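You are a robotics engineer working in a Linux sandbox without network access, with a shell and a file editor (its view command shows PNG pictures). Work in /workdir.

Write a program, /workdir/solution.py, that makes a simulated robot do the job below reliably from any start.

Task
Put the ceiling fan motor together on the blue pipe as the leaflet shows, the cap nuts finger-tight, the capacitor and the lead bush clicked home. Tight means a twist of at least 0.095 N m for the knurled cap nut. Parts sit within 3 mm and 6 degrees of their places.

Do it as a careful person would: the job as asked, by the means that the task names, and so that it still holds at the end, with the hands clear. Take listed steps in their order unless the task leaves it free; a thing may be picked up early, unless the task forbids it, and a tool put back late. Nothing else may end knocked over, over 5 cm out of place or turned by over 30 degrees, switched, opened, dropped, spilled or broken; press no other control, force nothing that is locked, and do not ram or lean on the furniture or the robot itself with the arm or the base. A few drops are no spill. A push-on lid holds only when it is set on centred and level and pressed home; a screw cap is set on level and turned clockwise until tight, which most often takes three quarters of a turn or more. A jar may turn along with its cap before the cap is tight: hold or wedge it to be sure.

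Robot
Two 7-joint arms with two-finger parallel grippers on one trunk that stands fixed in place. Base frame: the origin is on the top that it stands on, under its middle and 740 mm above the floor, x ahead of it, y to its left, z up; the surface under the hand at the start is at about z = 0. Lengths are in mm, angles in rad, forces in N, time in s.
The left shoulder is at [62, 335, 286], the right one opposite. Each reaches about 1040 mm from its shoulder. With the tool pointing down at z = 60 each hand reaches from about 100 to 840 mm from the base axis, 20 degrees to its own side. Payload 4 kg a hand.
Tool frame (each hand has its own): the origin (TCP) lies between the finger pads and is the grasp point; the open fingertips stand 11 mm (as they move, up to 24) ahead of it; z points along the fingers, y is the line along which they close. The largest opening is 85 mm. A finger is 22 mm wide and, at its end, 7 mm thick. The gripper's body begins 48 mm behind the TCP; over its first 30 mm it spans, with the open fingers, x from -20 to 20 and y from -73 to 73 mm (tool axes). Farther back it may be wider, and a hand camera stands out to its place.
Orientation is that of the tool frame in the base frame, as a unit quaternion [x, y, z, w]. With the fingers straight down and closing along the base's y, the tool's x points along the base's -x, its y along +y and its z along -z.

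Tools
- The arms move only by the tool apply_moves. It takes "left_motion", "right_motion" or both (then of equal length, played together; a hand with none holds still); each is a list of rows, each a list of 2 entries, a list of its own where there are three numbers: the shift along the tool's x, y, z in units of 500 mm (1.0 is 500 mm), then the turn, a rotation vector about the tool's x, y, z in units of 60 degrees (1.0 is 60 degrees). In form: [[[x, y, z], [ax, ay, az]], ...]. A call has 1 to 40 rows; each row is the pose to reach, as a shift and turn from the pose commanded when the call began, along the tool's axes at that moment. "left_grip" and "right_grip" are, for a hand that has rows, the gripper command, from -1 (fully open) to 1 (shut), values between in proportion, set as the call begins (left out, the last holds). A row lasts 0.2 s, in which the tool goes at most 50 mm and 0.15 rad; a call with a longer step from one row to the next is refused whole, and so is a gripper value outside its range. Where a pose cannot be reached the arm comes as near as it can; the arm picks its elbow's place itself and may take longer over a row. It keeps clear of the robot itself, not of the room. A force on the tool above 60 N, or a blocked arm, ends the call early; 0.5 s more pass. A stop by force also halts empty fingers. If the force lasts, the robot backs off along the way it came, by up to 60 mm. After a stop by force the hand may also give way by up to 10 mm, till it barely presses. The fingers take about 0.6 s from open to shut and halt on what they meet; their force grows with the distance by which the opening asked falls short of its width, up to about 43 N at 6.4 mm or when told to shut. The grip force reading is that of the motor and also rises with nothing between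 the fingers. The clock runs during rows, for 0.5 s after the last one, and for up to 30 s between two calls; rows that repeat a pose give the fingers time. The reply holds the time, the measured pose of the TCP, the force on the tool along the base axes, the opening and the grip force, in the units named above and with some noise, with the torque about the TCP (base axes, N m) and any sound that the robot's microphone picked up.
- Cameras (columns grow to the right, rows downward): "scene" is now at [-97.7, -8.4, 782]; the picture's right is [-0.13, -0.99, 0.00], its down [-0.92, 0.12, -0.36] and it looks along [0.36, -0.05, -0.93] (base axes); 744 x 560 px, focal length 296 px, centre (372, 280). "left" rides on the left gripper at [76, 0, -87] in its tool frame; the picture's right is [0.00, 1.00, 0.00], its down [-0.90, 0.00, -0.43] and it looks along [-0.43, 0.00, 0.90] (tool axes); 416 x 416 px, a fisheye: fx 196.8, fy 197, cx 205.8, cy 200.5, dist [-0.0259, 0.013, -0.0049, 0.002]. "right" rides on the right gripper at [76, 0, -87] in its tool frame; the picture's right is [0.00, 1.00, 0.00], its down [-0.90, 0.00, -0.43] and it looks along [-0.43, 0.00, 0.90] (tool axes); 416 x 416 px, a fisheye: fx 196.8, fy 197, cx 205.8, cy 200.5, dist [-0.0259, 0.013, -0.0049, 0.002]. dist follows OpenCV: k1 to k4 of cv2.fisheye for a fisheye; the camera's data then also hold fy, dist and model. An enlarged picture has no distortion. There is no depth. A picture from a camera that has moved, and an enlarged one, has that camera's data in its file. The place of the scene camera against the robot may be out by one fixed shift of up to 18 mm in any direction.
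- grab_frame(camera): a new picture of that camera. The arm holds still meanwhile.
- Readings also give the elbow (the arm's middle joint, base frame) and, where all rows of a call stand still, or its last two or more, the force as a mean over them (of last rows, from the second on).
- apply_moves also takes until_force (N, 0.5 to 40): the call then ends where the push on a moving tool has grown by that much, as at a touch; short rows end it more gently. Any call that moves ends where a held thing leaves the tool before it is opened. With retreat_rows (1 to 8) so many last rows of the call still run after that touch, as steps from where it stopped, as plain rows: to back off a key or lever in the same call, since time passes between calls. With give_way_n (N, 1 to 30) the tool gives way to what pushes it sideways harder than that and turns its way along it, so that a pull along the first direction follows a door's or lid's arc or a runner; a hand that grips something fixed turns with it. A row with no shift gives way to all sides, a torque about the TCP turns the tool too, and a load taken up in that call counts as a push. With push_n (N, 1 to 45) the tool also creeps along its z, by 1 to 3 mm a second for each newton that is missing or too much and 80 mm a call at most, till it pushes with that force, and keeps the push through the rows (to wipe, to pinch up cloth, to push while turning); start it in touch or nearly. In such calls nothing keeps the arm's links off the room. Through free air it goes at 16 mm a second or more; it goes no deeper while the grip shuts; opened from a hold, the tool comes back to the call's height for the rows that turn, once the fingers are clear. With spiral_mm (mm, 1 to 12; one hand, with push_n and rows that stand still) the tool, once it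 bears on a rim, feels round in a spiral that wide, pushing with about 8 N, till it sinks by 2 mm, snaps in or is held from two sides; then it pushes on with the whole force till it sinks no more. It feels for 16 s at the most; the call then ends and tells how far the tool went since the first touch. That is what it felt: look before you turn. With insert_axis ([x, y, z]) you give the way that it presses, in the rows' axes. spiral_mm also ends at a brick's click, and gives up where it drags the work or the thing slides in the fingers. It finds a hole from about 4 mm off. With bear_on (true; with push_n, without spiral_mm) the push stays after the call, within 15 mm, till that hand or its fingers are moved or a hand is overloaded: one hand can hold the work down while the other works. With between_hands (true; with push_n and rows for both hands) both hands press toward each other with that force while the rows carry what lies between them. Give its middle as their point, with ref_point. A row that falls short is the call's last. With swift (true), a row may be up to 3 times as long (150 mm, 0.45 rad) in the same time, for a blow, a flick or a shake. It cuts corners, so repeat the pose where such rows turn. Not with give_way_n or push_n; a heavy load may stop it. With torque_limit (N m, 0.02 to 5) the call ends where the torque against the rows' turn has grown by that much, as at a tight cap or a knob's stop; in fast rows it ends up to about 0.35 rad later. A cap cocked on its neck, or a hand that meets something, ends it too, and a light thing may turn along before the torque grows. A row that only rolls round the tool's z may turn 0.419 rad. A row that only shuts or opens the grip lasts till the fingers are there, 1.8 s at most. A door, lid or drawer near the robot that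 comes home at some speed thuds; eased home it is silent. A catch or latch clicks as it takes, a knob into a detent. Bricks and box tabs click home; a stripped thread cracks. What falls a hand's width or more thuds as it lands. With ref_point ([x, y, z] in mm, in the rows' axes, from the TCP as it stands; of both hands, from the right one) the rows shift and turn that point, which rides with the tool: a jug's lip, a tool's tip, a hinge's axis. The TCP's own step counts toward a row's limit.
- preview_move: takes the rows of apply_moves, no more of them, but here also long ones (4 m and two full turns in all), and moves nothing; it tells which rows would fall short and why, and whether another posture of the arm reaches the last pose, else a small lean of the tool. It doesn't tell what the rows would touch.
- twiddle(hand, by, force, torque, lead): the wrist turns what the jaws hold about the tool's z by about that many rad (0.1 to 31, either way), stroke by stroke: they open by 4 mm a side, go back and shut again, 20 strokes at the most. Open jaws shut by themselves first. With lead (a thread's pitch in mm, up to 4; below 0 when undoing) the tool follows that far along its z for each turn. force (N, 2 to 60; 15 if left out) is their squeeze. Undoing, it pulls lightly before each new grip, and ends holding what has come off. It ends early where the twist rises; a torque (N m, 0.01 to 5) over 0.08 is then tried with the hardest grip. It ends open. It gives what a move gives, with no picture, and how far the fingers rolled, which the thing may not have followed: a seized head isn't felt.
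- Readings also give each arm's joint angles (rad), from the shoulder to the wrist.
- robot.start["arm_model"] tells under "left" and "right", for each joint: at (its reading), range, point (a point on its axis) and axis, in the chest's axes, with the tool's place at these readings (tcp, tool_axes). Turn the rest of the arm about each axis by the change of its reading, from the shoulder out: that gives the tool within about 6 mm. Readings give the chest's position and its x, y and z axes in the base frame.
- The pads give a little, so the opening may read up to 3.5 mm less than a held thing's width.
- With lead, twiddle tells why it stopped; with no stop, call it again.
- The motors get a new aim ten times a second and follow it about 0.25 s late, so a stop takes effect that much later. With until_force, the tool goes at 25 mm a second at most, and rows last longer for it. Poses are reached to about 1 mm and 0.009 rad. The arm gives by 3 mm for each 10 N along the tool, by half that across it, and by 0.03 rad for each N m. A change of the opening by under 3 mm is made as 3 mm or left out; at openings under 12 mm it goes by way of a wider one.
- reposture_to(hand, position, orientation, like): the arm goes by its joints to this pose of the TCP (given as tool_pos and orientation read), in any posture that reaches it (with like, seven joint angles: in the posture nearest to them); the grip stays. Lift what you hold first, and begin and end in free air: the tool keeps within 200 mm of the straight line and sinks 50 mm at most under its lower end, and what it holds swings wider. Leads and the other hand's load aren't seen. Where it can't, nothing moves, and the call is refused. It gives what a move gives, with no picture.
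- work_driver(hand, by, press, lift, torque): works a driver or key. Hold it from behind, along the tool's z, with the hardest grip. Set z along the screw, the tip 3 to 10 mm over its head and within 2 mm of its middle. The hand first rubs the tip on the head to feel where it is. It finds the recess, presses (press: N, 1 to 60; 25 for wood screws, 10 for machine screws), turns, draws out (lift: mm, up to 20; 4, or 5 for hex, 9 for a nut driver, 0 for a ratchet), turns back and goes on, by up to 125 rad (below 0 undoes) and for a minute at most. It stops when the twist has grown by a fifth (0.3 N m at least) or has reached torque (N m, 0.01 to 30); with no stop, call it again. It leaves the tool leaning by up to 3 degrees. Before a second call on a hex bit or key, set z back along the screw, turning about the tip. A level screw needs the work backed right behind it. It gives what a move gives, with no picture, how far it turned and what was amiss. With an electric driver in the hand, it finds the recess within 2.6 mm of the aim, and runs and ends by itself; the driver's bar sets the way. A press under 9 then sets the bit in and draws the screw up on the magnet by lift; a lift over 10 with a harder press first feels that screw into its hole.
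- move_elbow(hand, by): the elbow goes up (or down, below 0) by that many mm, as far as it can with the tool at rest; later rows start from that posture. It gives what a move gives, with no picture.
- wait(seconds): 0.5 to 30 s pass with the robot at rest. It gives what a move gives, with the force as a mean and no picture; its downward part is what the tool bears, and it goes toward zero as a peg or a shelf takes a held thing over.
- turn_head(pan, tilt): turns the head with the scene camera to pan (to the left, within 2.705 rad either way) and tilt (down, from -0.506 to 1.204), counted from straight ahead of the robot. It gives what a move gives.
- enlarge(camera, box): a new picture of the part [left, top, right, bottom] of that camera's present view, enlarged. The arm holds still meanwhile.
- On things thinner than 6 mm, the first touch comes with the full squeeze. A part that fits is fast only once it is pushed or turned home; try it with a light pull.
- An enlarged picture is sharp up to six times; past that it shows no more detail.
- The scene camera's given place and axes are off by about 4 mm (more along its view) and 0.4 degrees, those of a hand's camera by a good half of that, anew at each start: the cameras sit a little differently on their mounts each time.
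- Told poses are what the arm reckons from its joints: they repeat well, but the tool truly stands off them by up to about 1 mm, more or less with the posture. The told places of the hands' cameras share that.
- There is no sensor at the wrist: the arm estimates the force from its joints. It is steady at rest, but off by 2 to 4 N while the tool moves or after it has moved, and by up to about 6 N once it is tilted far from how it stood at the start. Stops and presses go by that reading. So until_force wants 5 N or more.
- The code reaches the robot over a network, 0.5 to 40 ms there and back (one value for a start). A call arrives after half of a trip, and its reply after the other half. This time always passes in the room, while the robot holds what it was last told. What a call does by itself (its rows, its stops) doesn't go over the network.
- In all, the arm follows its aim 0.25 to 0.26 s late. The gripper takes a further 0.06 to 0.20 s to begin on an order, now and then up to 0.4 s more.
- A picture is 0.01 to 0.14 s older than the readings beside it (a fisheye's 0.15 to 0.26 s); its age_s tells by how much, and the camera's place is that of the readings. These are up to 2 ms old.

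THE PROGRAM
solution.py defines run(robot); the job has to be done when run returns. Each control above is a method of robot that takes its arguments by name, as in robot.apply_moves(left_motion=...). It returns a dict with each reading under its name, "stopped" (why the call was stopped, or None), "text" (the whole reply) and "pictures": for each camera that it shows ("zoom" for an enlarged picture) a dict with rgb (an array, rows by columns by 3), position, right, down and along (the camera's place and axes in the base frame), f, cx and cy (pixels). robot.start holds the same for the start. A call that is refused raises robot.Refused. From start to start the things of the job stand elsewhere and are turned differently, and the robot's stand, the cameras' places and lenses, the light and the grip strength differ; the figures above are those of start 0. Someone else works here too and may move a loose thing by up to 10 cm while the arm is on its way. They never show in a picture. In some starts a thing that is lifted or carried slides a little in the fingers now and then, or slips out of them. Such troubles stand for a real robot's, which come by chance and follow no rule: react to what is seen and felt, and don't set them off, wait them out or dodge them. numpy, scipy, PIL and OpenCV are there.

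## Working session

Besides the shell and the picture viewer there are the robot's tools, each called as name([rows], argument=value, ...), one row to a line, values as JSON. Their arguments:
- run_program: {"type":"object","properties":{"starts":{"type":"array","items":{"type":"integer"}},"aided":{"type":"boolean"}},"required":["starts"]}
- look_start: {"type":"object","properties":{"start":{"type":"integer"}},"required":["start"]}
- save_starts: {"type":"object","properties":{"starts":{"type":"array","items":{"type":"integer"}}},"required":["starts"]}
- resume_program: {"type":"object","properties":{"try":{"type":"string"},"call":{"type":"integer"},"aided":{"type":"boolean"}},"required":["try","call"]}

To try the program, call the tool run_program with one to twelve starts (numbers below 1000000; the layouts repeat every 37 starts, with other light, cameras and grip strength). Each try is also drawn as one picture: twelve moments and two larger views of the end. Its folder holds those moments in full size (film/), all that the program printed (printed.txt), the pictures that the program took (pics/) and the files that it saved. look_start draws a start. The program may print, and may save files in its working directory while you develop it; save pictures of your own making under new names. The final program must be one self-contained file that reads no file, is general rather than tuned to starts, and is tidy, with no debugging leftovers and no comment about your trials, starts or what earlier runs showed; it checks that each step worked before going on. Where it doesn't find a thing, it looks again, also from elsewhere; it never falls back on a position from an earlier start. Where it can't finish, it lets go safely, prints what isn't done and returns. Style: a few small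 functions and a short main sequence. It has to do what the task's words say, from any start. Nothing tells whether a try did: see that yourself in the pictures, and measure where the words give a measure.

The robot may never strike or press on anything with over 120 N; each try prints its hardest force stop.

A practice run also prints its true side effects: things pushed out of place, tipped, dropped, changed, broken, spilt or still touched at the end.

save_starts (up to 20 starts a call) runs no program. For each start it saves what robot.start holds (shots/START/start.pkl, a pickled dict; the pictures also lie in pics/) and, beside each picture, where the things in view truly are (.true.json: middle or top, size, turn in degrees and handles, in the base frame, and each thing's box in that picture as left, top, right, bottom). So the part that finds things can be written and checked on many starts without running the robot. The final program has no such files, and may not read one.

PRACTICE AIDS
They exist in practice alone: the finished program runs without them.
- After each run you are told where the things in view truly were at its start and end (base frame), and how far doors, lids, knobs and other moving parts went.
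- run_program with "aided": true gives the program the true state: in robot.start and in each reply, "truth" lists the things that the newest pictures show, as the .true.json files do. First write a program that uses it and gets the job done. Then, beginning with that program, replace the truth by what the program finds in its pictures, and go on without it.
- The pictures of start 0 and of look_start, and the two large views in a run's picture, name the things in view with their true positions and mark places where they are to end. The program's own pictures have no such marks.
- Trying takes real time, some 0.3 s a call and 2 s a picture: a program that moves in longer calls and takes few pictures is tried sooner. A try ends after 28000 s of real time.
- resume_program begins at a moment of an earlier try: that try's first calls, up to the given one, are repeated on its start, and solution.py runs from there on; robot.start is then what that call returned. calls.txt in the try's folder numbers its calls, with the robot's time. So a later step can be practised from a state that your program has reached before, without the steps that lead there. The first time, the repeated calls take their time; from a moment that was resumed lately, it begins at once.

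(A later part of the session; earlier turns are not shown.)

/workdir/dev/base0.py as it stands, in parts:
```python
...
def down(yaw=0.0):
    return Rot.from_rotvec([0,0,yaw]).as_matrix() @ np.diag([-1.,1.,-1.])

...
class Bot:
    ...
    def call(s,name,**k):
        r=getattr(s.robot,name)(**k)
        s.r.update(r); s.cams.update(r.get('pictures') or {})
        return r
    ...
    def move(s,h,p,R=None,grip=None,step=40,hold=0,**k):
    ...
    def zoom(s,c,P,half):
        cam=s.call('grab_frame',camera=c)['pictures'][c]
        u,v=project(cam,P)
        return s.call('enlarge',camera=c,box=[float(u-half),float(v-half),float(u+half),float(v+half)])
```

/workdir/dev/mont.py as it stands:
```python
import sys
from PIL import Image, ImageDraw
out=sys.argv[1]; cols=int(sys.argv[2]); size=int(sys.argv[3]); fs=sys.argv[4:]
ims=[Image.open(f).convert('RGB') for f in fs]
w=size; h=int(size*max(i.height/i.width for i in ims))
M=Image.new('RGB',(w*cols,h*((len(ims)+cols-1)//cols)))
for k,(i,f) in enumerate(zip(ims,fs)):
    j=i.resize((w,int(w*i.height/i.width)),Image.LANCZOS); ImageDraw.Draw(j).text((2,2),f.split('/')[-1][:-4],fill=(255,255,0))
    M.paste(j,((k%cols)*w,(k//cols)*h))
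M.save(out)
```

View /tmp/m0.png

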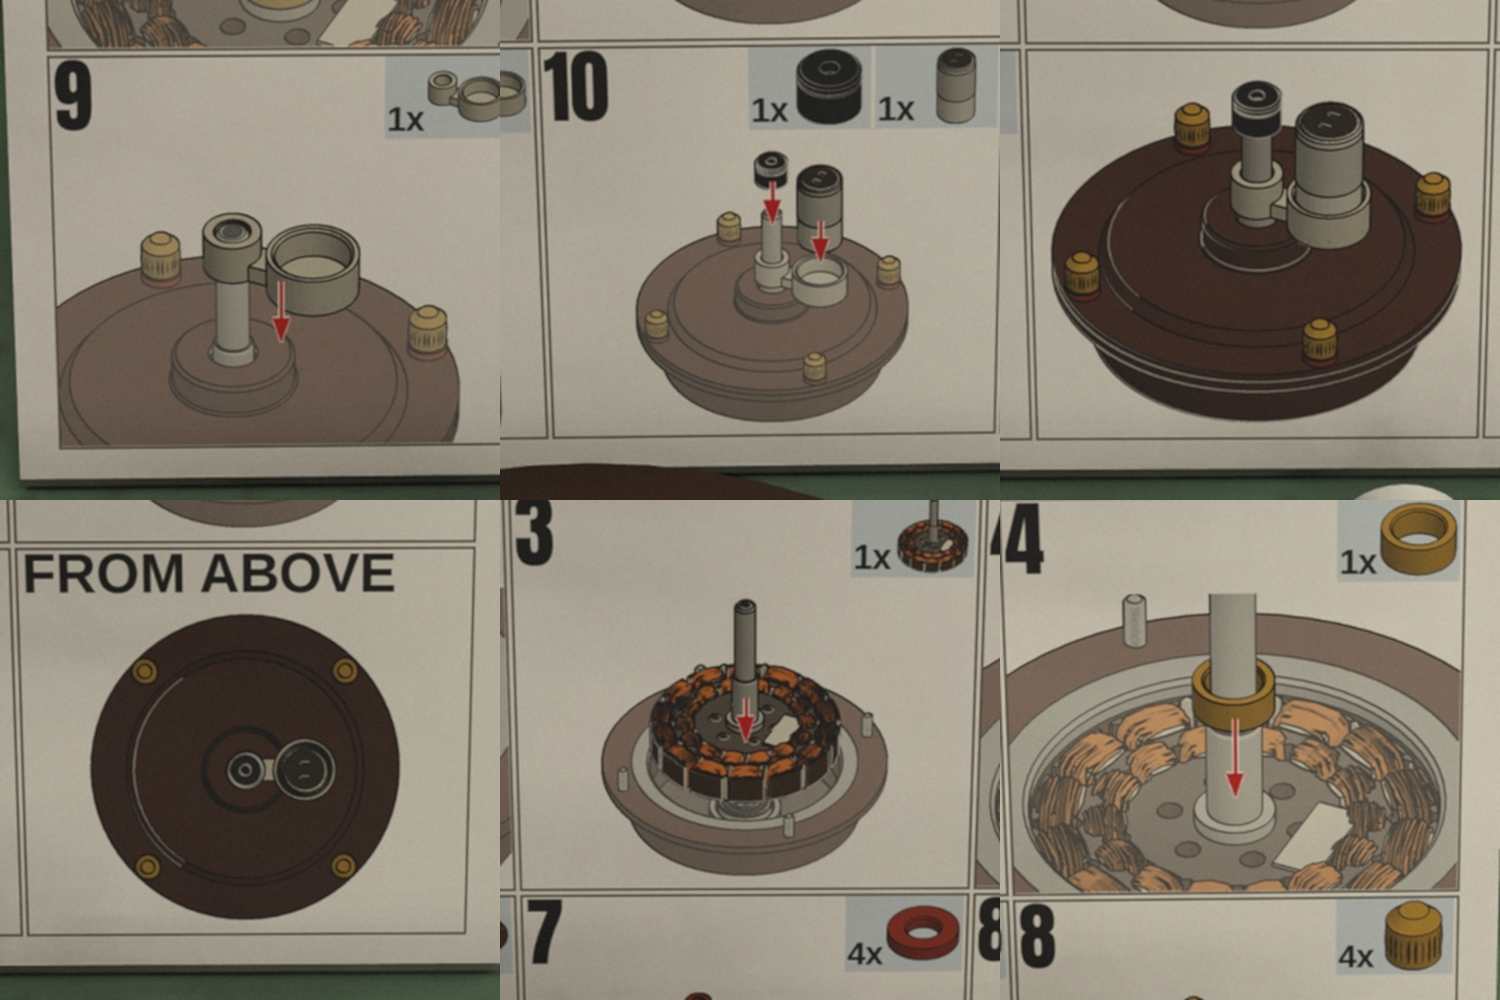

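View /tmp/m1.png

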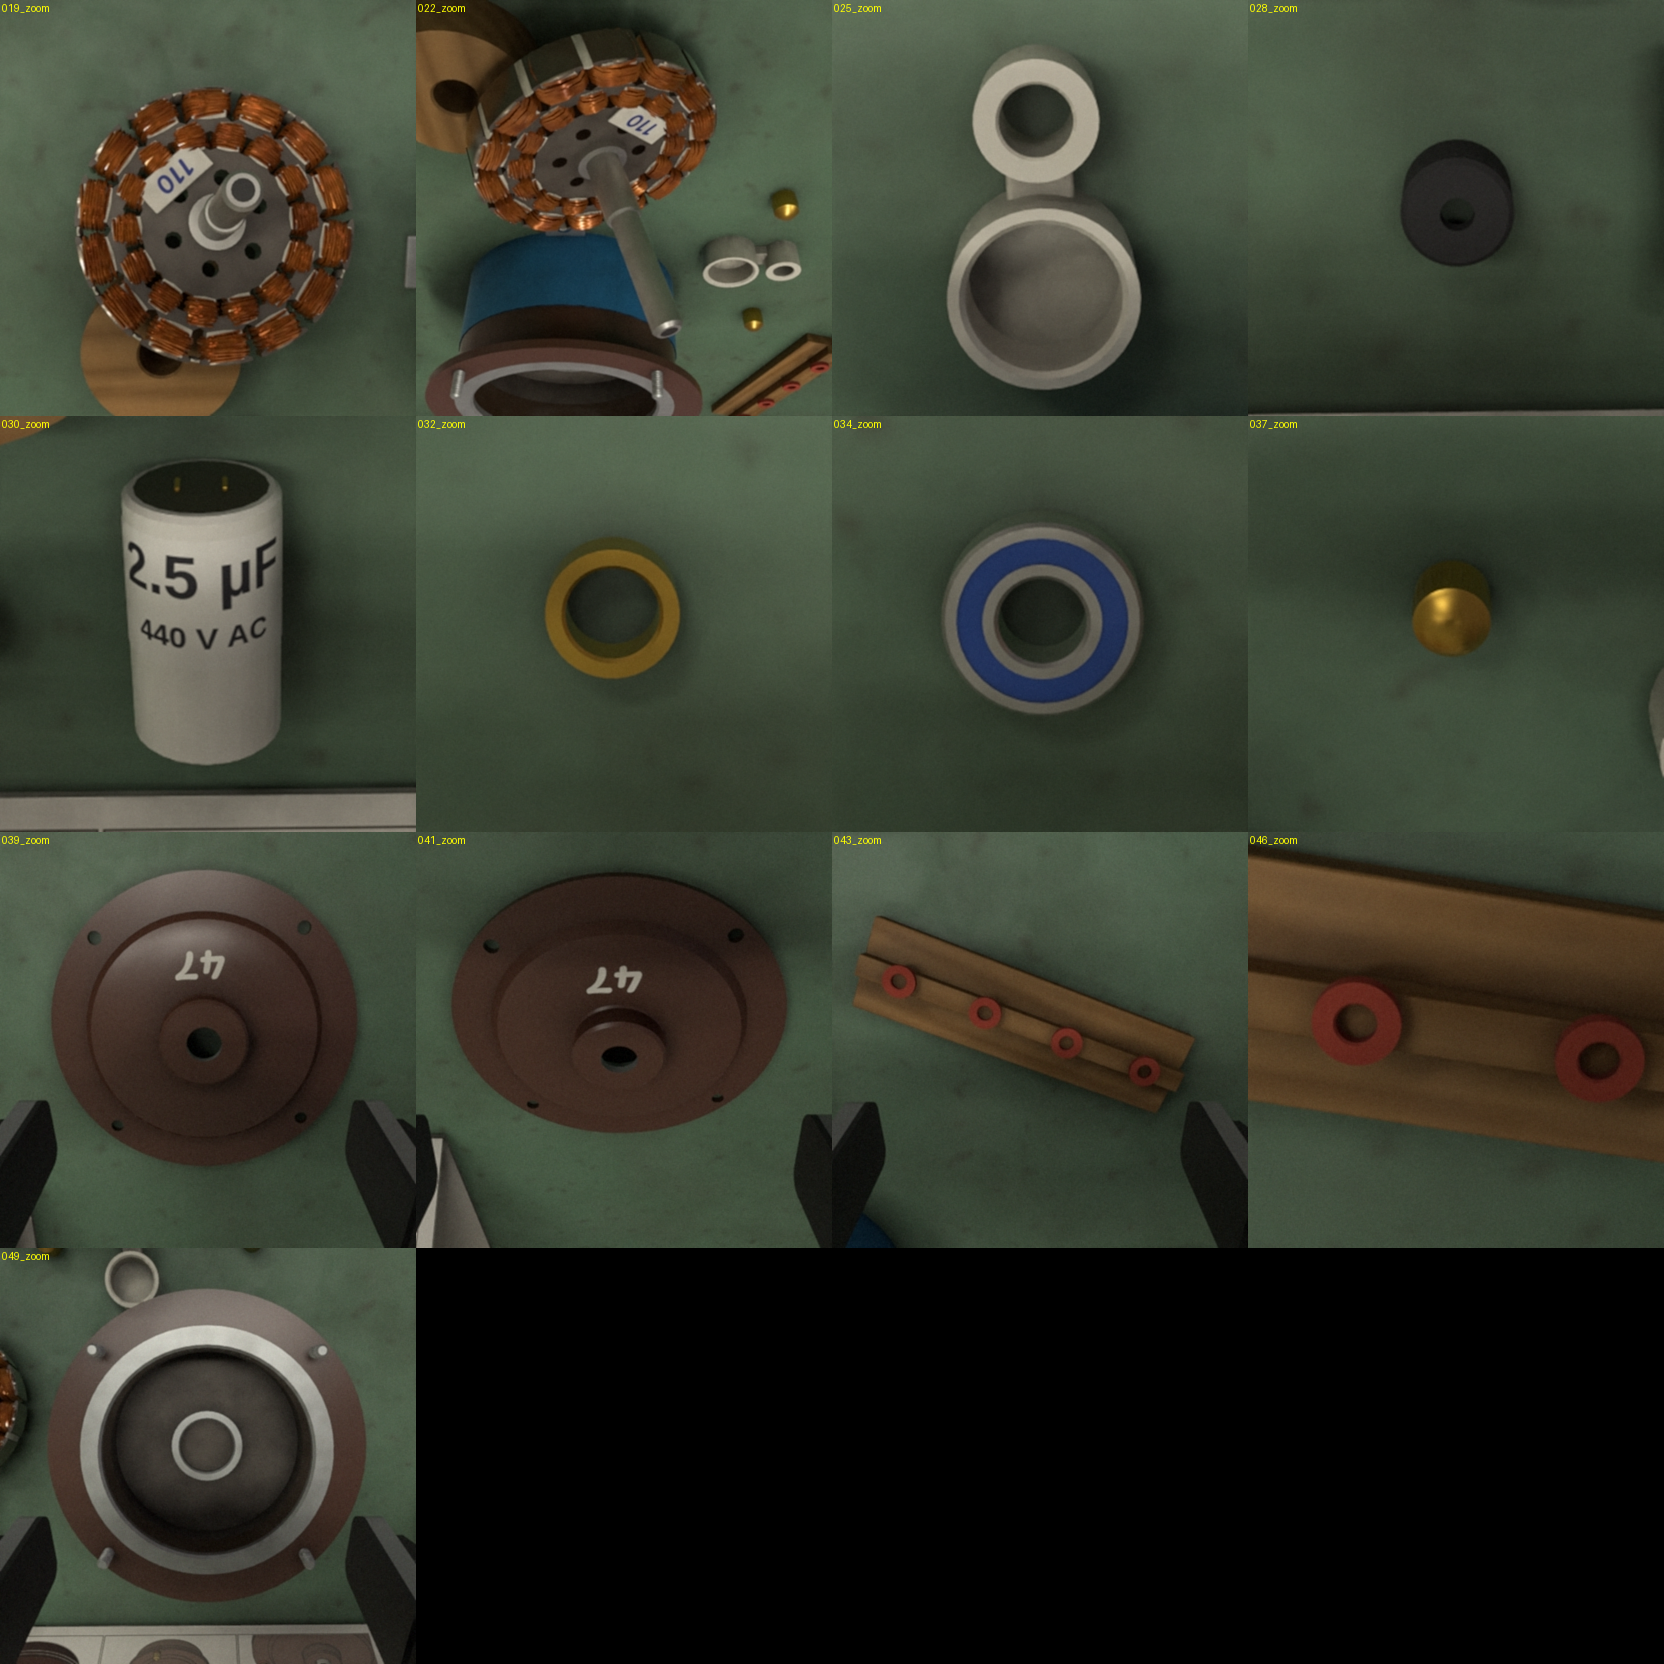

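```bash
cd /workdir; python3 - <<'E'
import pickle, numpy as np
np.set_printoptions(precision=1,suppress=True)
for s in [0,1,2,5,13,16,17]:
    d=pickle.load(open(f'shots/{s}/start.pkl','rb'))
    for h in ('left','right'):
        m=d['arm_model'][h]; P=np.array(m['point'])
        print(s,h,P[0],P[1],np.linalg.norm(P[3]-P[1]).round(1),np.linalg.norm(P[5]-P[3]).round(1),np.linalg.norm(m['tcp']-P[5]).round(1),np.round(m['at'],2), d[h+'_orientation'])
    print({c:(p['f'],p['cx'],p['cy'],p['position']) for c,p in d['pictures'].items()})
E
cat dev/base0.py - > solution.py <<'E'

def run(robot):
    b=Bot(robot)
    r=b.call('wait',seconds=5)
    r=b.call('grab_frame',camera='scene')
    print([t for t in r['truth'] if 'stator' in t['name']])
    b.move('left',[400,150,350],down(0.3))
    # right camera looks level toward +y at the left hand
    R=Rot.from_rotvec([0,0,np.pi/2]).as_matrix()@Rot.from_rotvec([0,-(1.571-0.443),0]).as_matrix()@down()
    b.move('right',[400,-220,400],down(0))
    r=b.move('right',[400,-140,380],R); print(r['text'])
    for yaw in (np.pi/2,np.pi):
        b.move('left',[400,150,330],down(yaw))
        for g in ((-1,0,0.65) if yaw<2 else (0.65,)):
            r=b.move('left',[400,150,330],down(yaw),grip=g,hold=4)
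            print(g,r['left_finger_gap'],r['left_tool_pos'],r['left_orientation'])
            b.zoom('right',[400,150,410],65)
    for g in (1,0.9,0.8,0.7,0.5,0.25,-0.25,-0.5):
        r=b.move('left',[400,150,330],grip=g,hold=4)
        print(g,r['left_finger_gap'],r['left_gripper_force'])
    r=b.call('preview_move',left_motion=[[[-0.6,0.3,0.6],[0,0,0]]]); print(r)
    r=b.call('preview_move',left_motion=[[[0.1,0.1,0.3],[0,0,0]],[[-0.6,-0.3,0.6],[0,0,0]]]); print(r)
E
```

```text
0 left [  60.   330.  -128.3] [ 61.7 335.1   0. ] 420.7 314.4 309.5 [ 0.3  0.6 -0.4  0.9  0.2  1.6  2.5] [-0.001, 1.0, 0.0, 0.0]
0 right [  60.  -330.  -128.3] [  65.3 -330.6    0. ] 420.8 314.5 309.5 [ 1.5 -0.2  0.8  1.7  0.1  1.6  2.5] [0.0, 1.0, 0.0, 0.0]
{'scene': (296.3, 372.0, 280.0, array([-97.7,  -8.4, 782. ])), 'right': (196.8, 205.8, 200.5, array([ 235.7, -210.3,  484. ])), 'left': (196.8, 205.8, 200.5, array([462.8,  70.7, 429.6]))}
1 left [  60.   330.  -128.3] [ 57.5 334.7   0. ] 420.9 314.5 309.5 [-0.5  0.6 -1.2  1.4  0.5  1.5  2.4] [-0.001, 1.0, 0.001, 0.0]
1 right [  60.  -330.  -128.3] [  58.3 -335.1    0. ] 420.8 314.5 309.5 [-0.3  0.3 -1.   1.4  0.2  1.6  2.5] [-0.001, 1.0, 0.0, 0.001]
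{'scene': (380.8, 372.0, 280.0, array([-84.3,  15.2, 793.7])), 'right': (196.8, 205.8, 200.5, array([ 345.5, -185. ,  467.5])), 'left': (196.8, 205.8, 200.5, array([413.3, 237.8, 405.6]))}
2 left [  60.   330.  -128.3] [ 62.3 334.8   0. ] 420.8 314.5 309.5 [ 0.5  0.3  1.   1.5 -0.2  1.4 -2.6] [-0.001, 1.0, 0.001, 0.0]
2 right [  60.  -330.  -128.3] [  64.1 -333.5    0. ] 420.8 314.4 309.5 [ 0.9  0.4  0.1  1.3 -0.   1.5  2.3] [0.0, 1.0, 0.0, 0.0]
{'scene': (324.0, 372.0, 280.0, array([-85.4,  19.2, 793.4])), 'right': (196.8, 205.8, 200.5, array([300.6,  11.1, 438.1])), 'left': (196.8, 205.8, 200.5, array([375.2, 436.4, 417.1]))}
5 left [  60.   330.  -128.3] [ 61.9 335.    0. ] 420.9 314.4 309.5 [ 0.4  0.3  0.8  1.5 -0.2  1.5 -2.7] [-0.002, 1.0, 0.0, -0.001]
5 right [  60.  -330.  -128.3] [  62.9 -334.5    0. ] 420.8 314.4 309.5 [ 0.6  0.3 -0.2  1.5  0.1  1.4  2.4] [-0.001, 1.0, 0.0, 0.001]
{'scene': (280.3, 372.0, 280.0, array([-93.1,  24.8, 788.4])), 'right': (196.8, 205.8, 200.5, array([295.5, -56.2, 412.4])), 'left': (196.8, 205.8, 200.5, array([373.6, 436.3, 443. ]))}
13 left [  60.   330.  -128.3] [ 59.5 335.4   0. ] 420.8 314.5 309.5 [-0.1  0.2 -0.5  1.5  0.1  1.4  2.7] [-0.001, 1.0, 0.0, 0.0]
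13 right [  60.  -330.  -128.3] [  57.6 -334.8    0. ] 420.9 314.4 309.5 [-0.5  0.6 -1.2  1.4  0.5  1.5  2.5] [-0.001, 1.0, 0.0, 0.0]
{'scene': (304.2, 372.0, 280.0, array([-101.8,   23.9,  782.1])), 'right': (196.8, 205.8, 200.5, array([ 414.1, -233.6,  404.6])), 'left': (196.8, 205.8, 200.5, array([338.5, 199.9, 435.7]))}
16 left [  60.   330.  -128.3] [ 59.2 335.3   0. ] 420.9 314.4 309.5 [-0.1  0.3 -0.7  1.4  0.2  1.6  2.6] [0.0, 1.0, 0.0, 0.0]
16 right [  60.  -330.  -128.3] [  58.9 -335.3    0. ] 420.8 314.3 309.5 [-0.2  0.3 -0.8  1.5  0.2  1.4  2.5] [0.0, 1.0, 0.0, 0.0]
{'scene': (320.6, 372.0, 280.0, array([-80. ,   4.9, 796.5])), 'right': (196.8, 205.8, 200.5, array([ 348.9, -175. ,  426.4])), 'left': (196.8, 205.8, 200.5, array([349.6, 174.2, 464.9]))}
17 left [  60.   330.  -128.3] [ 60.2 335.4   0. ] 420.8 314.5 309.5 [ 0.   0.3 -0.5  1.5  0.1  1.4  2.6] [-0.002, 1.0, 0.0, -0.001]
17 right [  60.  -330.  -128.3] [  59.2 -335.3    0. ] 420.8 314.4 309.5 [-0.1  0.3 -0.8  1.6  0.2  1.4  2.5] [0.0, 1.0, 0.001, 0.0]
{'scene': (304.3, 372.0, 280.0, array([-89.2,  10.7, 788.6])), 'right': (196.8, 205.8, 200.5, array([ 355.2, -161.8,  396. ])), 'left': (196.8, 205.8, 200.5, array([352.9, 167.2, 429.1]))}
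```

run_program(starts=[12], aided=true)

```text
start 12: the program ran to its end; ended at 38 s after 29 calls; force stops 0; side effects: none; picture: runs/005_start12/film.png
truly, at the start (base frame, mm): black-sealed bearing middle [377.0, -234.0, 5.0], turned -17.0 degrees; rewound fan stator middle [202.0, 124.0, 59.0], turned 70.0 degrees; brass spacer middle [428.0, -268.0, 5.0], turned -116.0 degrees; blue-sealed bearing middle [501.0, -158.0, 6.0], turned 176.0 degrees; brown top cover middle [463.0, 288.0, 12.0], turned -92.0 degrees; red fibre washer middle [194.0, 364.0, 17.0], turned -72.0 degrees; red fibre washer middle [206.0, 326.0, 17.0], turned -72.0 degrees; red fibre washer middle [219.0, 288.0, 17.0], turned -72.0 degrees; red fibre washer middle [231.0, 249.0, 17.0], turned -72.0 degrees; capacitor clip middle [321.0, -94.0, 8.0], turned -86.0 degrees; knurled cap nut middle [345.0, 377.0, 8.0], turned -168.0 degrees; knurled cap nut middle [298.0, 430.0, 8.0], turned -134.0 degrees; white running capacitor middle [644.0, -190.0, 14.0], turned 1.0 degrees; black lead bush middle [221.0, -27.0, 7.0], turned 89.0 degrees; studded rotor housing middle [385.0, 95.0, 68.0], turned -90.0 degrees; stator rest middle [425.0, -105.0, 13.0], turned -90.0 degrees
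truly, at the end (base frame, mm): black-sealed bearing middle [377.0, -234.0, 5.0], turned -17.0 degrees; rewound fan stator middle [202.0, 124.0, 59.0], turned 70.0 degrees; brass spacer middle [428.0, -268.0, 5.0], turned -116.0 degrees; blue-sealed bearing middle [501.0, -158.0, 6.0], turned 176.0 degrees; brown top cover middle [463.0, 288.0, 12.0], turned -92.0 degrees; red fibre washer middle [194.0, 364.0, 17.0], turned -72.0 degrees; red fibre washer middle [206.0, 326.0, 17.0], turned -72.0 degrees; capacitor clip middle [321.0, -94.0, 8.0], turned -86.0 degrees; knurled cap nut middle [298.0, 430.0, 8.0], turned -134.0 degrees; white running capacitor middle [644.0, -190.0, 14.0], turned 1.0 degrees; black lead bush middle [221.0, -27.0, 7.0], turned 89.0 degrees; studded rotor housing middle [385.0, 95.0, 68.0], turned -90.0 degrees; motor leaflet middle [671.0, 115.0, 133.0], turned -89.0 degrees; stator rest middle [425.0, -105.0, 13.0], turned -90.0 degrees; washer rest middle [213.0, 307.0, 8.0], turned -72.0 degrees
hand would fall short: row 2 (row 2: joint 4 at its end (1 is at the shoulder); short by 175.0 mm and 0.0 rad; no clear posture reaches the last pose from here)', 'left hand would fall short': 'row 2 (row 2: joint 4 at its end (1 is at the shoulder); short by 175.0 mm and 0.0 rad; no clear posture reaches the last pose from here)', 'truth': [{'name': 'black-sealed bearing', 'centre': [377.0, -234.0, 5.0], 'size': [32.0, 32.0, 10.0], 'yaw': -17.0, 'tilt': 0, 'foot_top_z': [0.0, 10.0]}, {'name': 'rewound fan stator', 'centre': [202.0, 124.0, 59.0], 'size': [110.0, 110.0, 118.0], 'yaw': 70.0, 'tilt': 6, 'foot_top_z': [-8.0, 126.0]}, {'name': 'brass spacer', 'centre': [428.0, -268.0, 5.0], 'size': [22.0, 22.0, 9.0], 'yaw': -116.0, 'tilt': 0, 'foot_top_z':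 [0.0, 9.0]}, {'name': 'blue-sealed bearing', 'centre': [501.0, -158.0, 6.0], 'size': [35.0, 35.0, 11.0], 'yaw': 176.0, 'tilt': 0, 'foot_top_z': [0.0, 11.0]}, {'name': 'brown top cover', 'centre': [463.0, 288.0, 12.0], 'size': [166.0, 166.0, 24.0], 'yaw': -92.0, 'tilt': 0, 'foot_top_z': [0.0, 24.0]}, {'name': 'red fibre washer', 'centre': [194.0, 364.0, 17.0], 'size': [14.0, 14.0, 3.0], 'yaw': -72.0, 'tilt': 0, 'foot_top_z': [15.0, 18.0]}, {'name': 'red fibre washer', 'centre': [206.0, 326.0, 17.0], 'size': [14.0, 14.0, 3.0], 'yaw': -72.0, 'tilt': 0, 'foot_top_z': [15.0, 18.0]}, {'name': 'capacitor clip', 'centre': [321.0, -94.0, 8.0], 'size': [59.0, 32.0, 16.0], 'yaw': -86.0, 'tilt': 0, 'foot_top_z': [0.0, 16.0]}, {'name': 'knurled cap nut', 'centre': [298.0, 430.0, 8.0], 'size': [14.0, 14.0, 15.0], 'yaw': -134.0, 'tilt': 0, 'foot_top_z': [0.0, 15.0]}, {'name': 'white running capacitor', 'centre': [644.0, -190.0, 14.0], 'size': [27.0, 27.0, 48.0], 'yaw': 1.0, 'tilt': 90, 'foot_top_z': [0.0, 27.0]}, {'name': 'black lead bush', 'centre': [221.0, -27.0, 7.0], 'size': [20.0, 20.0, 14.0], 'yaw': 89.0, 'tilt': 0, 'foot_top_z': [0.0, 14.0]}, {'name': 'studded rotor housing', 'centre': [385.0, 95.0, 68.0], 'size': [166.0, 166.0, 60.0], 'yaw': -90.0, 'tilt': 0, 'foot_top_z': [38.0, 98.0]}, {'name': 'motor leaflet', 'centre': [671.0, 115.0, 133.0], 'size': [420.0, 193.0, 265.0], 'yaw': -89.0, 'tilt': 0, 'foot_top_z': [0.0, 265.0]}, {'name': 'stator rest', 'centre': [425.0, -105.0, 13.0], 'size': [68.0, 68.0, 25.0], 'yaw': -90.0, 'tilt': 0, 'foot_top_z': [0.0, 25.0]}, {'name': 'washer rest', 'centre': [213.0, 307.0, 8.0], 'size': [160.0, 44.0, 15.0], 'yaw': -72.0, 'tilt': 0, 'foot_top_z': [0.0, 15.0]}], 'pictures': {}}
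```

```bash
cd /workdir; cut -c1-330 runs/005_start12/printed.txt | grep -v '^left_\|^chest'; python3 dev/mont.py /tmp/m1.png 4 416 $(ls runs/005_start12/pics/*zoom.png); cat runs/005_start12/pics/*zoom.json | head -c 600
```

```text
[{'name': 'rewound fan stator', 'centre': [202.0, 124.0, 59.0], 'size': [110.0, 110.0, 118.0], 'yaw': 70.0, 'tilt': 6, 'foot_top_z': [-8.0, 126.0]}, {'name': 'stator rest', 'centre': [425.0, -105.0, 13.0], 'size': [68.0, 68.0, 25.0], 'yaw': -90.0, 'tilt': 0, 'foot_top_z': [0.0, 25.0]}]
time: 11.7
right_tool_pos: [400.5, -139.2, 379.2]
right_orientation: [-0.597, 0.598, 0.381, 0.377]
right_ft_force: [-3.2, -1.8, 2.1]
right_ft_torque: [-0.03, -0.14, -0.52]
right_finger_gap: 85.3
right_gripper_force: 0.0
right_joint angles: [-0.442, 1.744, -2.831, 1.951, 1.192, 1.653, 3.065]
right_elbow: [427.9, -522.9, 215.0]
right joints allow a turn about the tool's z of: [6.283, 0.0]
head pan, tilt: [0.134, 1.066]
-1 85.3 [399.5, 150.3, 330.4] [0.708, -0.706, -0.002, -0.001]
0 42.4 [400.7, 150.0, 329.8] [0.708, -0.707, 0.002, -0.002]
0.65 14.4 [399.1, 149.8, 329.6] [0.708, -0.706, 0.0, 0.002]
0.65 14.4 [400.8, 150.4, 330.1] [1.0, 0.001, -0.001, -0.002]
1 0.0 33.8
0.9 4.1 0.0
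0.8 8.0 0.0
0.7 12.7 0.0
0.5 20.9 0.0
0.25 32.1 0.2
-0.25 52.8 0.1
-0.5 64.0 0.0
{'stopped': None, 'text': 'every row is in reach', 'every row is in reach': '', 'truth': [{'name': 'black-sealed bearing', 'centre': [377.0, -234.0, 5.0], 'size': [32.0, 32.0, 10.0], 'yaw': -17.0, 'tilt': 0, 'foot_top_z': [0.0, 10.0]}, {'name': 'rewound fan stator', 'centre': [202.0, 124.0, 59.0], 'size': [110.0, 110.0, 118.0], 
{'stopped': None, 'text': 'left hand would fall short: row 2 (row 2: joint 4 at its end (1 is at the shoulder); short by 175.0 mm and 0.0 rad; no clear posture reaches the last pose from here)', 'left hand would fall short': 'row 2 (row 2: joint 4 at its end (1 is at the shoulder); short by 175.0 mm and 0.0 rad; no clear posture
{"position": [400.1, -250.9, 347.9], "right": [-1.0, -0.0013, 0.0047], "down": [0.0047, -0.0, 1.0], "along": [-0.0013, 1.0, 0.0], "f": 550.3, "cx": 208.2, "cy": 106.6, "age_s": 0.175}{"position": [400.1, -250.9, 347.9], "right": [-1.0, -0.0013, 0.0047], "down": [0.0047, -0.0, 1.0], "along": [-0.0013, 1.0, 0.0], "f": 550.3, "cx": 208.2, "cy": 106.6, "age_s": 0.187}{"position": [400.1, -250.9, 347.9], "right": [-1.0, -0.0013, 0.0047], "down": [0.0047, -0.0, 1.0], "along": [-0.0013, 1.0, 0.0], "f": 550.3, "cx": 208.2, "cy": 106.6, "age_s": 0.156}{"position": [400.1, -250.9, 347.9], "right": [-1.0
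```

View /tmp/m1.png

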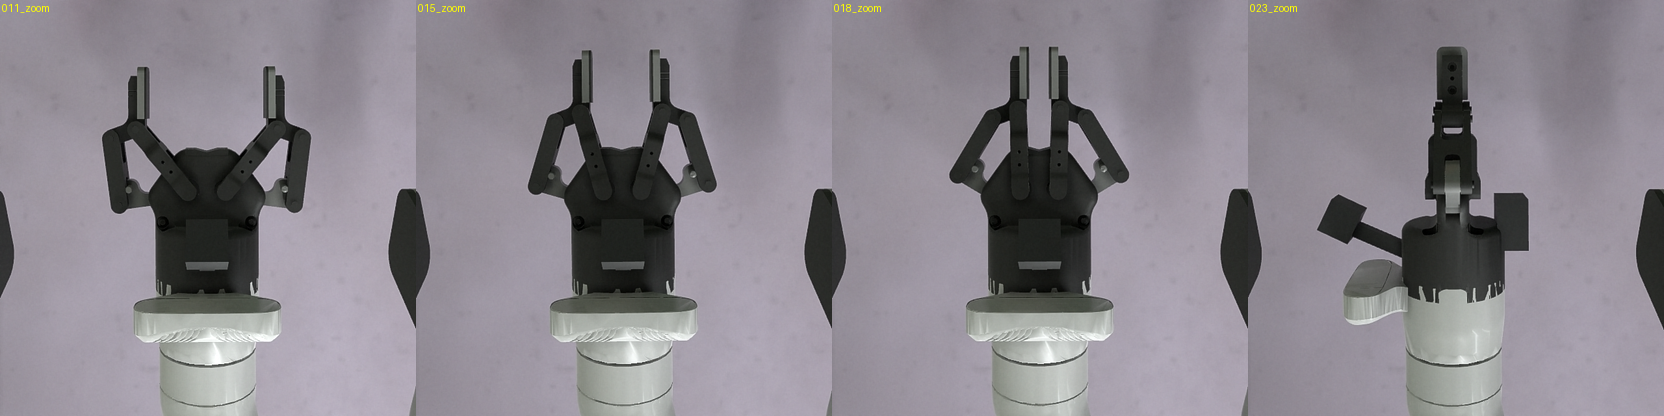

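```bash
cd /workdir; cat > dev/base1.py <<'E'
import numpy as np, cv2, json
from scipy.spatial.transform import Rotation as Rot
UP=np.array([0.,0.,1.])
WRIST=309.5
def rz(a): return Rot.from_rotvec([0,0,a]).as_matrix()
def wrap(a): return (a+np.pi)%(2*np.pi)-np.pi
def frame(yaw,lean=0.):
    x=np.array([np.cos(lean),0,np.sin(lean)]); z=np.array([np.sin(lean),0,-np.cos(lean)])
    return rz(yaw)@np.column_stack([x,np.cross(z,x),z])
def arc(a,b):
    c=np.cross(a,b); s=np.linalg.norm(c)
    return c/max(s,1e-12)*np.arctan2(s,a@b)
def project(cam, P):
    d=np.asarray(P,float)-cam['position']
    x,y,z=d@cam['right'],d@cam['down'],d@cam['along']
    if cam.get('model')=='fisheye':
        r=np.hypot(x,y); t=np.arctan2(r,z); k=cam['dist']
        s=t*(1+k[0]*t**2+k[1]*t**4+k[2]*t**6+k[3]*t**8)/np.maximum(r,1e-9)
        return np.stack([cam['cx']+cam['f']*x*s,cam['cy']+cam['fy']*y*s],-1)
    return np.stack([cam['cx']+cam['f']*x/z,cam['cy']+cam.get('fy',cam['f'])*y/z],-1)
TRUTH={}
def note(r):
    for t in r.get('truth') or []:
        TRUTH[t['name']+str(t['centre'])]=t
class Arm:
    def __init__(s,robot,name):
        s.robot,s.name=robot,name; s.r=robot.start; s.lens=robot.start['pictures'][name]
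        s.shoulder=np.array([60,330. if name=='left' else -330.,286])
        s.p,s.R=s.pose()
        s.cam_t=s.R.T@(s.lens['position']-s.p); s.cam_R=np.array([s.lens[k] for k in('right','down','along')])@s.R
    def get(s,k): return s.r[s.name+'_'+k]
    def pose(s): return np.array(s.get('tool_pos')),Rot.from_quat(s.get('orientation')).as_matrix()
    def rows(s,poses):
        return [[list(s.R.T@(p-s.p)/500),list(Rot.from_matrix(s.R.T@R).as_rotvec()*3/np.pi)] for p,R in poses]
    def play(s,poses,gap=None,**k):
        if gap is not None: k[s.name+'_grip']=float(np.clip(1-gap/42.5,-1,1))
        for i in range(0,len(poses),40):
            part=poses[i:i+40]
            s.r=s.robot.apply_moves(**{s.name+'_motion':s.rows(part)},**k)
            s.p,s.R=part[-1]
            if s.r['stopped'] or 'push_n' in k:
                s.p,s.R=s.pose(); break
        return s.r
    def line(s,p,R=None,step=40,hold=0):
        R=s.R if R is None else R; p=np.array(p,float)
        w=Rot.from_matrix(R@s.R.T).as_rotvec()
        n=int(max(np.linalg.norm(p-s.p)/step,np.linalg.norm(w)/0.14))+1
        return [(s.p+(p-s.p)*t,Rot.from_rotvec(w*t).as_matrix()@s.R) for t in np.arange(1,n+1)/n]+[(p,R)]*hold
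    def move(s,p,R=None,step=40,hold=0,**k): return s.play(s.line(p,R,step,hold),**k)
    def polar(s,p,R):
        w=p-WRIST*R[:,2]-s.shoulder; az=np.arctan2(w[1],w[0]); L=rz(-az)@R
        tilt=arc(-UP,L[:,2]); x=Rot.from_rotvec(-tilt).apply(L[:,0])
        return np.array([np.hypot(*w[:2]),az,p[2],tilt[0],tilt[1],np.arctan2(x[1],x[0])])
    def unpolar(s,q):
        R=rz(q[1])@Rot.from_rotvec([q[3],q[4],0]).as_matrix()@frame(q[5])
        p=s.shoulder+rz(q[1])@[q[0],0,0]+WRIST*R[:,2]; p[2]=q[2]
        return p,R
    def sweep(s,p,R,hold=0):
        a,b=s.polar(s.p,s.R),s.polar(np.array(p,float),R)
        for n in range(1,200):
            P=[s.unpolar(a+(b-a)*t) for t in np.arange(n+1)/n]
            if all(np.linalg.norm(u[0]-v[0])<45 and Rot.from_matrix(u[1].T@v[1]).magnitude()<0.145 for u,v in zip(P,P[1:])): break
        return P[1:]+P[-1:]*hold
    def swing(s,p,R,hold=0,**k): return s.play(s.sweep(p,R,hold),**k)
    def azimuth(s,p): return np.arctan2(p[1]-s.shoulder[1],p[0]-s.shoulder[0])
    def zoom(s,P,mm):
        p,R=s.pose(); A=s.cam_R@R.T
        cam=dict(s.lens,position=p+R@s.cam_t,right=A[0],down=A[1],along=A[2])
        u,v=project(cam,P); half=max(34.7,197*mm/np.linalg.norm(cam['position']-P))
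        r=s.robot.enlarge(camera=s.name,box=[float(max(0,u-half)),float(max(0,v-half)),float(min(416,u+half)),float(min(416,v+half))]); note(r)
        return r['pictures']['zoom']
    def log(s,tag=''):
        p,R=s.pose()
        print(tag,s.name,'t',s.r['time'],'p',p,'err',np.round(p-s.p,2),np.round(Rot.from_matrix(R@s.R.T).as_rotvec(),3),'q',np.round(s.get('joint angles'),2),'elb',s.get('elbow'),'F',s.get('ft_force'),'gap',s.get('finger_gap'),s.r['stopped'] or '')
E
cat dev/base1.py - > solution.py <<'E'

import pickle,time
def run(robot):
    t0=time.time()
    note(robot.start)
    L,R=Arm(robot,'left'),Arm(robot,'right')
    for a,sg in((L,1),(R,-1)):
        a.log('start')
        a.swing([240,340*sg,330],frame(sg*-1.2),hold=2); a.log('park')
    note(robot.turn_head(pan=0,tilt=1.204))
    r=robot.grab_frame(camera='scene'); note(r); cam=r['pictures']['scene']
    pics={'scene':cam,'tiles':[],'left':[],'right':[]}
    for x in(130,500):
        for y in(370,0,-370):
            c=np.array([[x+dx,y+dy,0] for dx in(-200,200) for dy in(-200,200)])
            uv=project(cam,c); box=[*np.maximum(uv.min(0),0),*np.minimum(uv.max(0),[744,560])]
            r=robot.enlarge(camera='scene',box=[float(v) for v in box]); note(r); pics['tiles'].append(r['pictures']['zoom'])
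    for a in(L,R): note(robot.grab_frame(camera=a.name))
    H=[t for t in TRUTH.values() if 'housing' in t['name']]
    print('time',time.time()-t0)
    if H:
      H=np.array(H[0]['centre'][:2]+[85.])
      for a,sg in((L,1),(R,-1)):
        az=a.azimuth(H)
        for tw in(-2.356,-0.785,0.785,2.356):
            a.swing(H+[0,0,130],frame(az+tw*sg),hold=3); a.log('cal')
            pics[a.name].append(a.zoom(H,95))
        a.swing(H+[0,0,70]-rz(az+0.785*sg)@[50,0,0],frame(az+0.785*sg),hold=3); a.log('cal'); pics[a.name].append(a.zoom(H,95))
        a.swing(H+[0,0,90]+rz(az)@[60,0,0],frame(az,-0.5),hold=3); a.log('cal'); pics[a.name].append(a.zoom(H,95))
        a.swing(H+[0,0,130],frame(az))
        a.swing([240,340*sg,330],frame(sg*-1.2)); a.log('park')
    print('time',time.time()-t0)
    pickle.dump((pics,TRUTH),open('data.pkl','wb'))
E
```

```text
(no output)
```

run_program(starts=[2,16], aided=true)

```text
start 2: the program ran to its end; ended at 61 s after 40 calls; force stops 0; side effects: none; picture: runs/006_start2/film.png
truly, at the start (base frame, mm): black-sealed bearing middle [235.0, 165.0, 5.0], turned -121.0 degrees; rewound fan stator middle [357.0, -85.0, 63.0], turned 10.0 degrees; blue-sealed bearing middle [514.0, 8.0, 6.0], turned 68.0 degrees; brown top cover middle [470.0, 454.0, 12.0], turned 86.0 degrees; red fibre washer middle [339.0, 496.0, 17.0], turned -90.0 degrees; red fibre washer middle [339.0, 456.0, 17.0], turned -90.0 degrees; red fibre washer middle [338.0, 416.0, 17.0], turned -90.0 degrees; red fibre washer middle [338.0, 376.0, 17.0], turned -90.0 degrees; capacitor clip middle [185.0, 32.0, 8.0], turned 59.0 degrees; knurled cap nut middle [309.0, 243.0, 8.0], turned -140.0 degrees; knurled cap nut middle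 [287.0, 287.0, 8.0], turned 124.0 degrees; knurled cap nut middle [386.0, 283.0, 8.0], turned 96.0 degrees; white running capacitor middle [199.0, -60.0, 14.0], turned -18.0 degrees; black lead bush middle [508.0, 189.0, 7.0], turned 168.0 degrees; studded rotor housing middle [385.0, 145.0, 68.0], turned -90.0 degrees; washer rest middle [338.0, 436.0, 8.0], turned -90.0 degrees
truly, at the end (base frame, mm): black-sealed bearing middle [235.0, 165.0, 5.0], turned -121.0 degrees; rewound fan stator middle [357.0, -85.0, 63.0], turned 10.0 degrees; blue-sealed bearing middle [514.0, 8.0, 6.0], turned 68.0 degrees; brown top cover middle [470.0, 454.0, 12.0], turned 86.0 degrees; capacitor clip middle [185.0, 32.0, 8.0], turned 59.0 degrees; knurled cap nut middle [309.0, 243.0, 8.0], turned -140.0 degrees; knurled cap nut middle [478.0, 257.0, 8.0], turned -174.0 degrees; knurled cap nut middle [386.0, 283.0, 8.0], turned 96.0 degrees; white running capacitor middle [199.0, -60.0, 14.0], turned -18.0 degrees; black lead bush middle [508.0, 189.0, 7.0], turned 168.0 degrees; washer rest middle [338.0, 436.0, 8.0], turned -90.0 degrees; studded rotor housing middle [385.0, 145.0, 68.0], turned -90.0 degrees; stator rest middle [405.0, -42.0, 13.0], turned -61.0 degrees
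1.14  1.78] elb [257.1, 403.1, 651.2] F [1.7, 0.5, 0.7] gap 85.1 
cal left t 19.1 p [384.8 144.9 214.9] err [-0.2 -0.1 -0.1] [ 0.001  0.002 -0.   ] q [ 2.84 -0.4   2.12  1.9   0.39  1.06  0.42] elb [215.8, 363.0, 675.0] F [1.4, 0.4, -0.1] gap 85.1 
cal left t 22.5 p [384.6 144.5 215.4] err [-0.4 -0.5  0.4] [-0.002  0.002 -0.001] q [ 2.85 -0.39  2.14  1.9   0.38  1.06 -1.14] elb [213.1, 360.1, 677.1] F [0.8, 0.2, 0.6] gap 85.1 
cal left t 25.8 p [385.  144.9 214.7] err [-0.  -0.1 -0.3] [-0.001 -0.002 -0.001] q [ 2.91 -0.36  2.24  1.9   0.32  1.04 -2.65] elb [203.1, 347.2, 681.7] F [2.2, -0.4, 1.1] gap 85.1 
cal left t 29.1 p [336.1 131.8 155. ] err [-0.68  0.02  0.  ] [-0.     0.002 -0.001] q [ 2.83 -0.59  1.88  2.1   0.7   0.97 -1.6 ] elb [281.0, 387.1, 638.8] F [1.1, 1.3, 0.7] gap 85.1 
cal left t 31.2 p [427.7 117.6 173.1] err [-9.44  2.28 -1.9 ] [ 0.004 -0.052  0.057] q [ 3.06 -1.2   1.65  1.35  0.88  1.91 -0.86] elb [449.8, 349.0, 443.0] F [3.2, 0.7, -1.4] gap 85.1 
park left t 35.4 p [210.2 329.9 318.3] err [-29.8 -10.1 -11.7] [ 0.003 -0.06   0.054] q [ 1.75 -0.82  0.51  2.15  0.44  1.72 -0.17] elb [122.1, 630.1, 573.9] F [1.7, 0.4, 0.3] gap 85.1 
cal right t 39.8 p [385.2 144.7 214.9] err [ 0.2 -0.3 -0.1] [ 0.002  0.002 -0.001] q [ 0.95  0.7  -0.03  1.13  0.02  1.3   2.35] elb [222.0, -112.0, 607.0] F [1.4, 0.1, -1.1] gap 85.1 
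cal right t 43.1 p [385.4 145.2 214.6] err [ 0.4  0.2 -0.4] [ 0.001  0.004 -0.001] q [ 1.12  0.71  0.32  1.14 -0.22  1.32  0.93] elb [185.1, -83.0, 603.0] F [1.7, 2.5, -0.8] gap 85.1 
cal right t 46.4 p [384.7 145.1 214.8] err [-0.3  0.1 -0.2] [0.002 0.    0.005] q [ 1.3   0.76  0.69  1.15 -0.46  1.38 -0.48] elb [146.2, -49.9, 588.2] F [-0.6, 3.2, -0.3] gap 85.1 
cal right t 49.8 p [385.5 145.1 214.5] err [ 0.5  0.1 -0.5] [ 0.    -0.003  0.001] q [ 1.43  0.86  1.03  1.16 -0.71  1.48 -1.9 ] elb [115.0, -13.2, 557.2] F [-0.4, 1.6, -1.3] gap 85.1 
cal right t 53.1 p [336.  135.8 154.8] err [ 0.14  0.03 -0.2 ] [-0.004 -0.     0.   ] q [ 1.4   0.75  0.68  1.4  -0.48  1.17 -0.48] elb [114.2, -46.0, 592.1] F [1.5, 1.5, -1.1] gap 85.1 
cal right t 55.7 p [392.4 175.3 168.6] err [-26.48 -19.22  -6.4 ] [ 0.068 -0.166 -0.2  ] q [ 0.99  1.25 -0.02  0.19  0.02  2.05 -0.24] elb [285.1, -0.1, 418.8] F [0.4, 1.5, -0.8] gap 85.1 
park right t 60.9 p [ 167.2 -289.7  242. ] err [-72.8  50.3 -88. ] [ 0.071 -0.168 -0.248] q [ 0.72 -0.63  0.09  2.46  0.13  1.14  0.26] elb [-122.0, -497.8, 625.8] F [0.2, -0.2, -1.7] gap 85.1 
time 88.02083826065063

start 16: the program ran to its end; ended at 59 s after 40 calls; force stops 0; side effects: none; picture: runs/006_start16/film.png
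truly, at the start (base frame, mm): black-sealed bearing middle [282.0, -161.0, 5.0], turned -159.0 degrees; rewound fan stator middle [288.0, 145.0, 59.0], turned 132.0 degrees; brass spacer middle [475.0, 8.0, 5.0], turned 167.0 degrees; blue-sealed bearing middle [417.0, -55.0, 6.0], turned 156.0 degrees; brown top cover middle [774.0, -103.0, 12.0], turned 169.0 degrees; capacitor clip middle [561.0, -154.0, 8.0], turned 0.0 degrees; white running capacitor middle [144.0, -64.0, 14.0], turned 164.0 degrees; black lead bush middle [512.0, 143.0, 7.0], turned 29.0 degrees; motor leaflet middle [545.0, -329.0, 133.0], turned 180.0 degrees; studded rotor housing middle [545.0, -35.0, 68.0], turned -180.0 degrees; stator rest middle [345.0, -75.0, 13.0], turned 180.0 degrees
truly, at the end (base frame, mm): black-sealed bearing middle [282.0, -161.0, 5.0], turned -159.0 degrees; rewound fan stator middle [288.0, 145.0, 59.0], turned 132.0 degrees; brass spacer middle [475.0, 8.0, 5.0], turned 167.0 degrees; blue-sealed bearing middle [417.0, -55.0, 6.0], turned 156.0 degrees; brown top cover middle [774.0, -103.0, 12.0], turned 169.0 degrees; capacitor clip middle [561.0, -154.0, 8.0], turned 0.0 degrees; knurled cap nut middle [679.0, 164.0, 8.0], turned 163.0 degrees; knurled cap nut middle [617.0, 123.0, 8.0], turned -129.0 degrees; knurled cap nut middle [629.0, -146.0, 8.0], turned -105.0 degrees; white running capacitor middle [144.0, -64.0, 14.0], turned 164.0 degrees; black lead bush middle [512.0, 143.0, 7.0], turned 29.0 degrees; stator rest middle [345.0, -75.0, 13.0], turned 180.0 degrees; motor leaflet middle [545.0, -329.0, 133.0], turned 180.0 degrees; studded rotor housing middle [545.0, -35.0, 68.0], turned -180.0 degrees
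[0.1 0.  0. ] [ 0.003 -0.005 -0.003] q [ 0.47  0.83 -0.43  0.96  0.32  1.41  0.61] elb [337.0, 195.9, 573.0] F [1.0, 2.7, 0.4] gap 85.0 
cal left t 19.3 p [545.1 -34.9 215.2] err [0.1 0.1 0.2] [-0.002  0.002 -0.002] q [ 0.6   0.79 -0.11  0.96  0.08  1.39 -0.82] elb [311.1, 166.9, 581.8] F [1.2, 1.9, 1.5] gap 85.0 
cal left t 22.6 p [545.2 -34.6 215. ] err [0.2 0.4 0. ] [-0.001 -0.002  0.002] q [ 0.75  0.79  0.25  0.98 -0.18  1.39 -2.25] elb [283.0, 129.8, 582.3] F [1.1, 1.5, 0.9] gap 85.0 
cal left t 25.9 p [495.6 -42.1 154.8] err [ 0.11 -0.13 -0.2 ] [-0.002 -0.     0.002] q [ 0.65  0.75 -0.11  1.25  0.09  1.14 -0.9 ] elb [293.1, 161.1, 593.0] F [0.9, 2.0, 0.8] gap 85.0 
cal left t 27.8 p [548.8 -58.2 166.4] err [-44.14  12.88  -8.6 ] [-0.023 -0.257  0.306] q [ 0.66  1.25 -0.16  0.18  0.15  1.99 -0.38] elb [379.1, 89.9, 417.9] F [0.6, 2.1, 0.9] gap 85.0 
park left t 34.2 p [ 62.5 223.1 207.4] err [-177.5 -116.9 -122.6] [-0.023 -0.255  0.311] q [ 1.38 -0.35 -0.51  2.47  0.08  1.07 -1.01] elb [36.9, 475.2, 679.9] F [1.0, 3.0, -0.8] gap 85.0 
cal right t 37.8 p [545.  -34.9 214.6] err [ 0.   0.1 -0.4] [-0.    -0.004  0.001] q [ 0.18  0.82 -0.81  1.15  0.57  1.39  1.99] elb [358.9, -282.9, 577.9] F [0.0, -0.6, 0.9] gap 85.0 
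cal right t 41.1 p [545.3 -34.4 214.7] err [ 0.3  0.6 -0.3] [-0.001  0.002  0.001] q [ 0.33  0.73 -0.44  1.15  0.29  1.32  0.59] elb [325.1, -245.1, 600.9] F [-0.3, 0.4, -0.1] gap 85.0 
cal right t 44.4 p [545.2 -34.8 214.8] err [ 0.2  0.2 -0.2] [ 0.004 -0.    -0.   ] q [ 0.5   0.69 -0.08  1.17  0.05  1.28 -0.82] elb [295.9, -206.9, 612.0] F [-0.5, -0.7, 0.1] gap 85.0 
cal right t 47.7 p [545.1 -34.5 214.7] err [ 0.1  0.5 -0.3] [ 0.001 -0.002  0.001] q [ 0.7   0.69  0.3   1.18 -0.2   1.3  -2.22] elb [270.1, -162.0, 610.1] F [-1.3, 0.6, 0.8] gap 85.0 
cal right t 51.0 p [496.9 -23.4 155.2] err [ 0.48 -0.21  0.2 ] [-0.002  0.     0.002] q [ 0.56  0.67 -0.09  1.41  0.06  1.07 -0.89] elb [283.2, -196.1, 616.2] F [-0.1, 0.2, 0.7] gap 85.0 
cal right t 53.1 p [567.2  -8.6 169.4] err [-29.06  -4.78  -5.6 ] [-0.008 -0.163 -0.187] q [ 0.56  1.25 -0.01  0.2   0.01  2.06 -0.22] elb [401.0, -122.1, 418.9] F [-1.5, 0.2, 0.4] gap 85.0 
park right t 58.7 p [ 282.5 -224.5  241.6] err [0. 0. 0.] [0. 0. 0.] q [ 0.75 -0.16  0.15  2.24  0.17  0.95  0.09] elb [14.9, -378.9, 701.0] F [-0.7, -0.6, -0.4] gap 85.0 stopped in row 10 (right hand): the arm was blocked (upper arm on something outside); the commanded pose is now the measured one
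time 85.36833715438843
```

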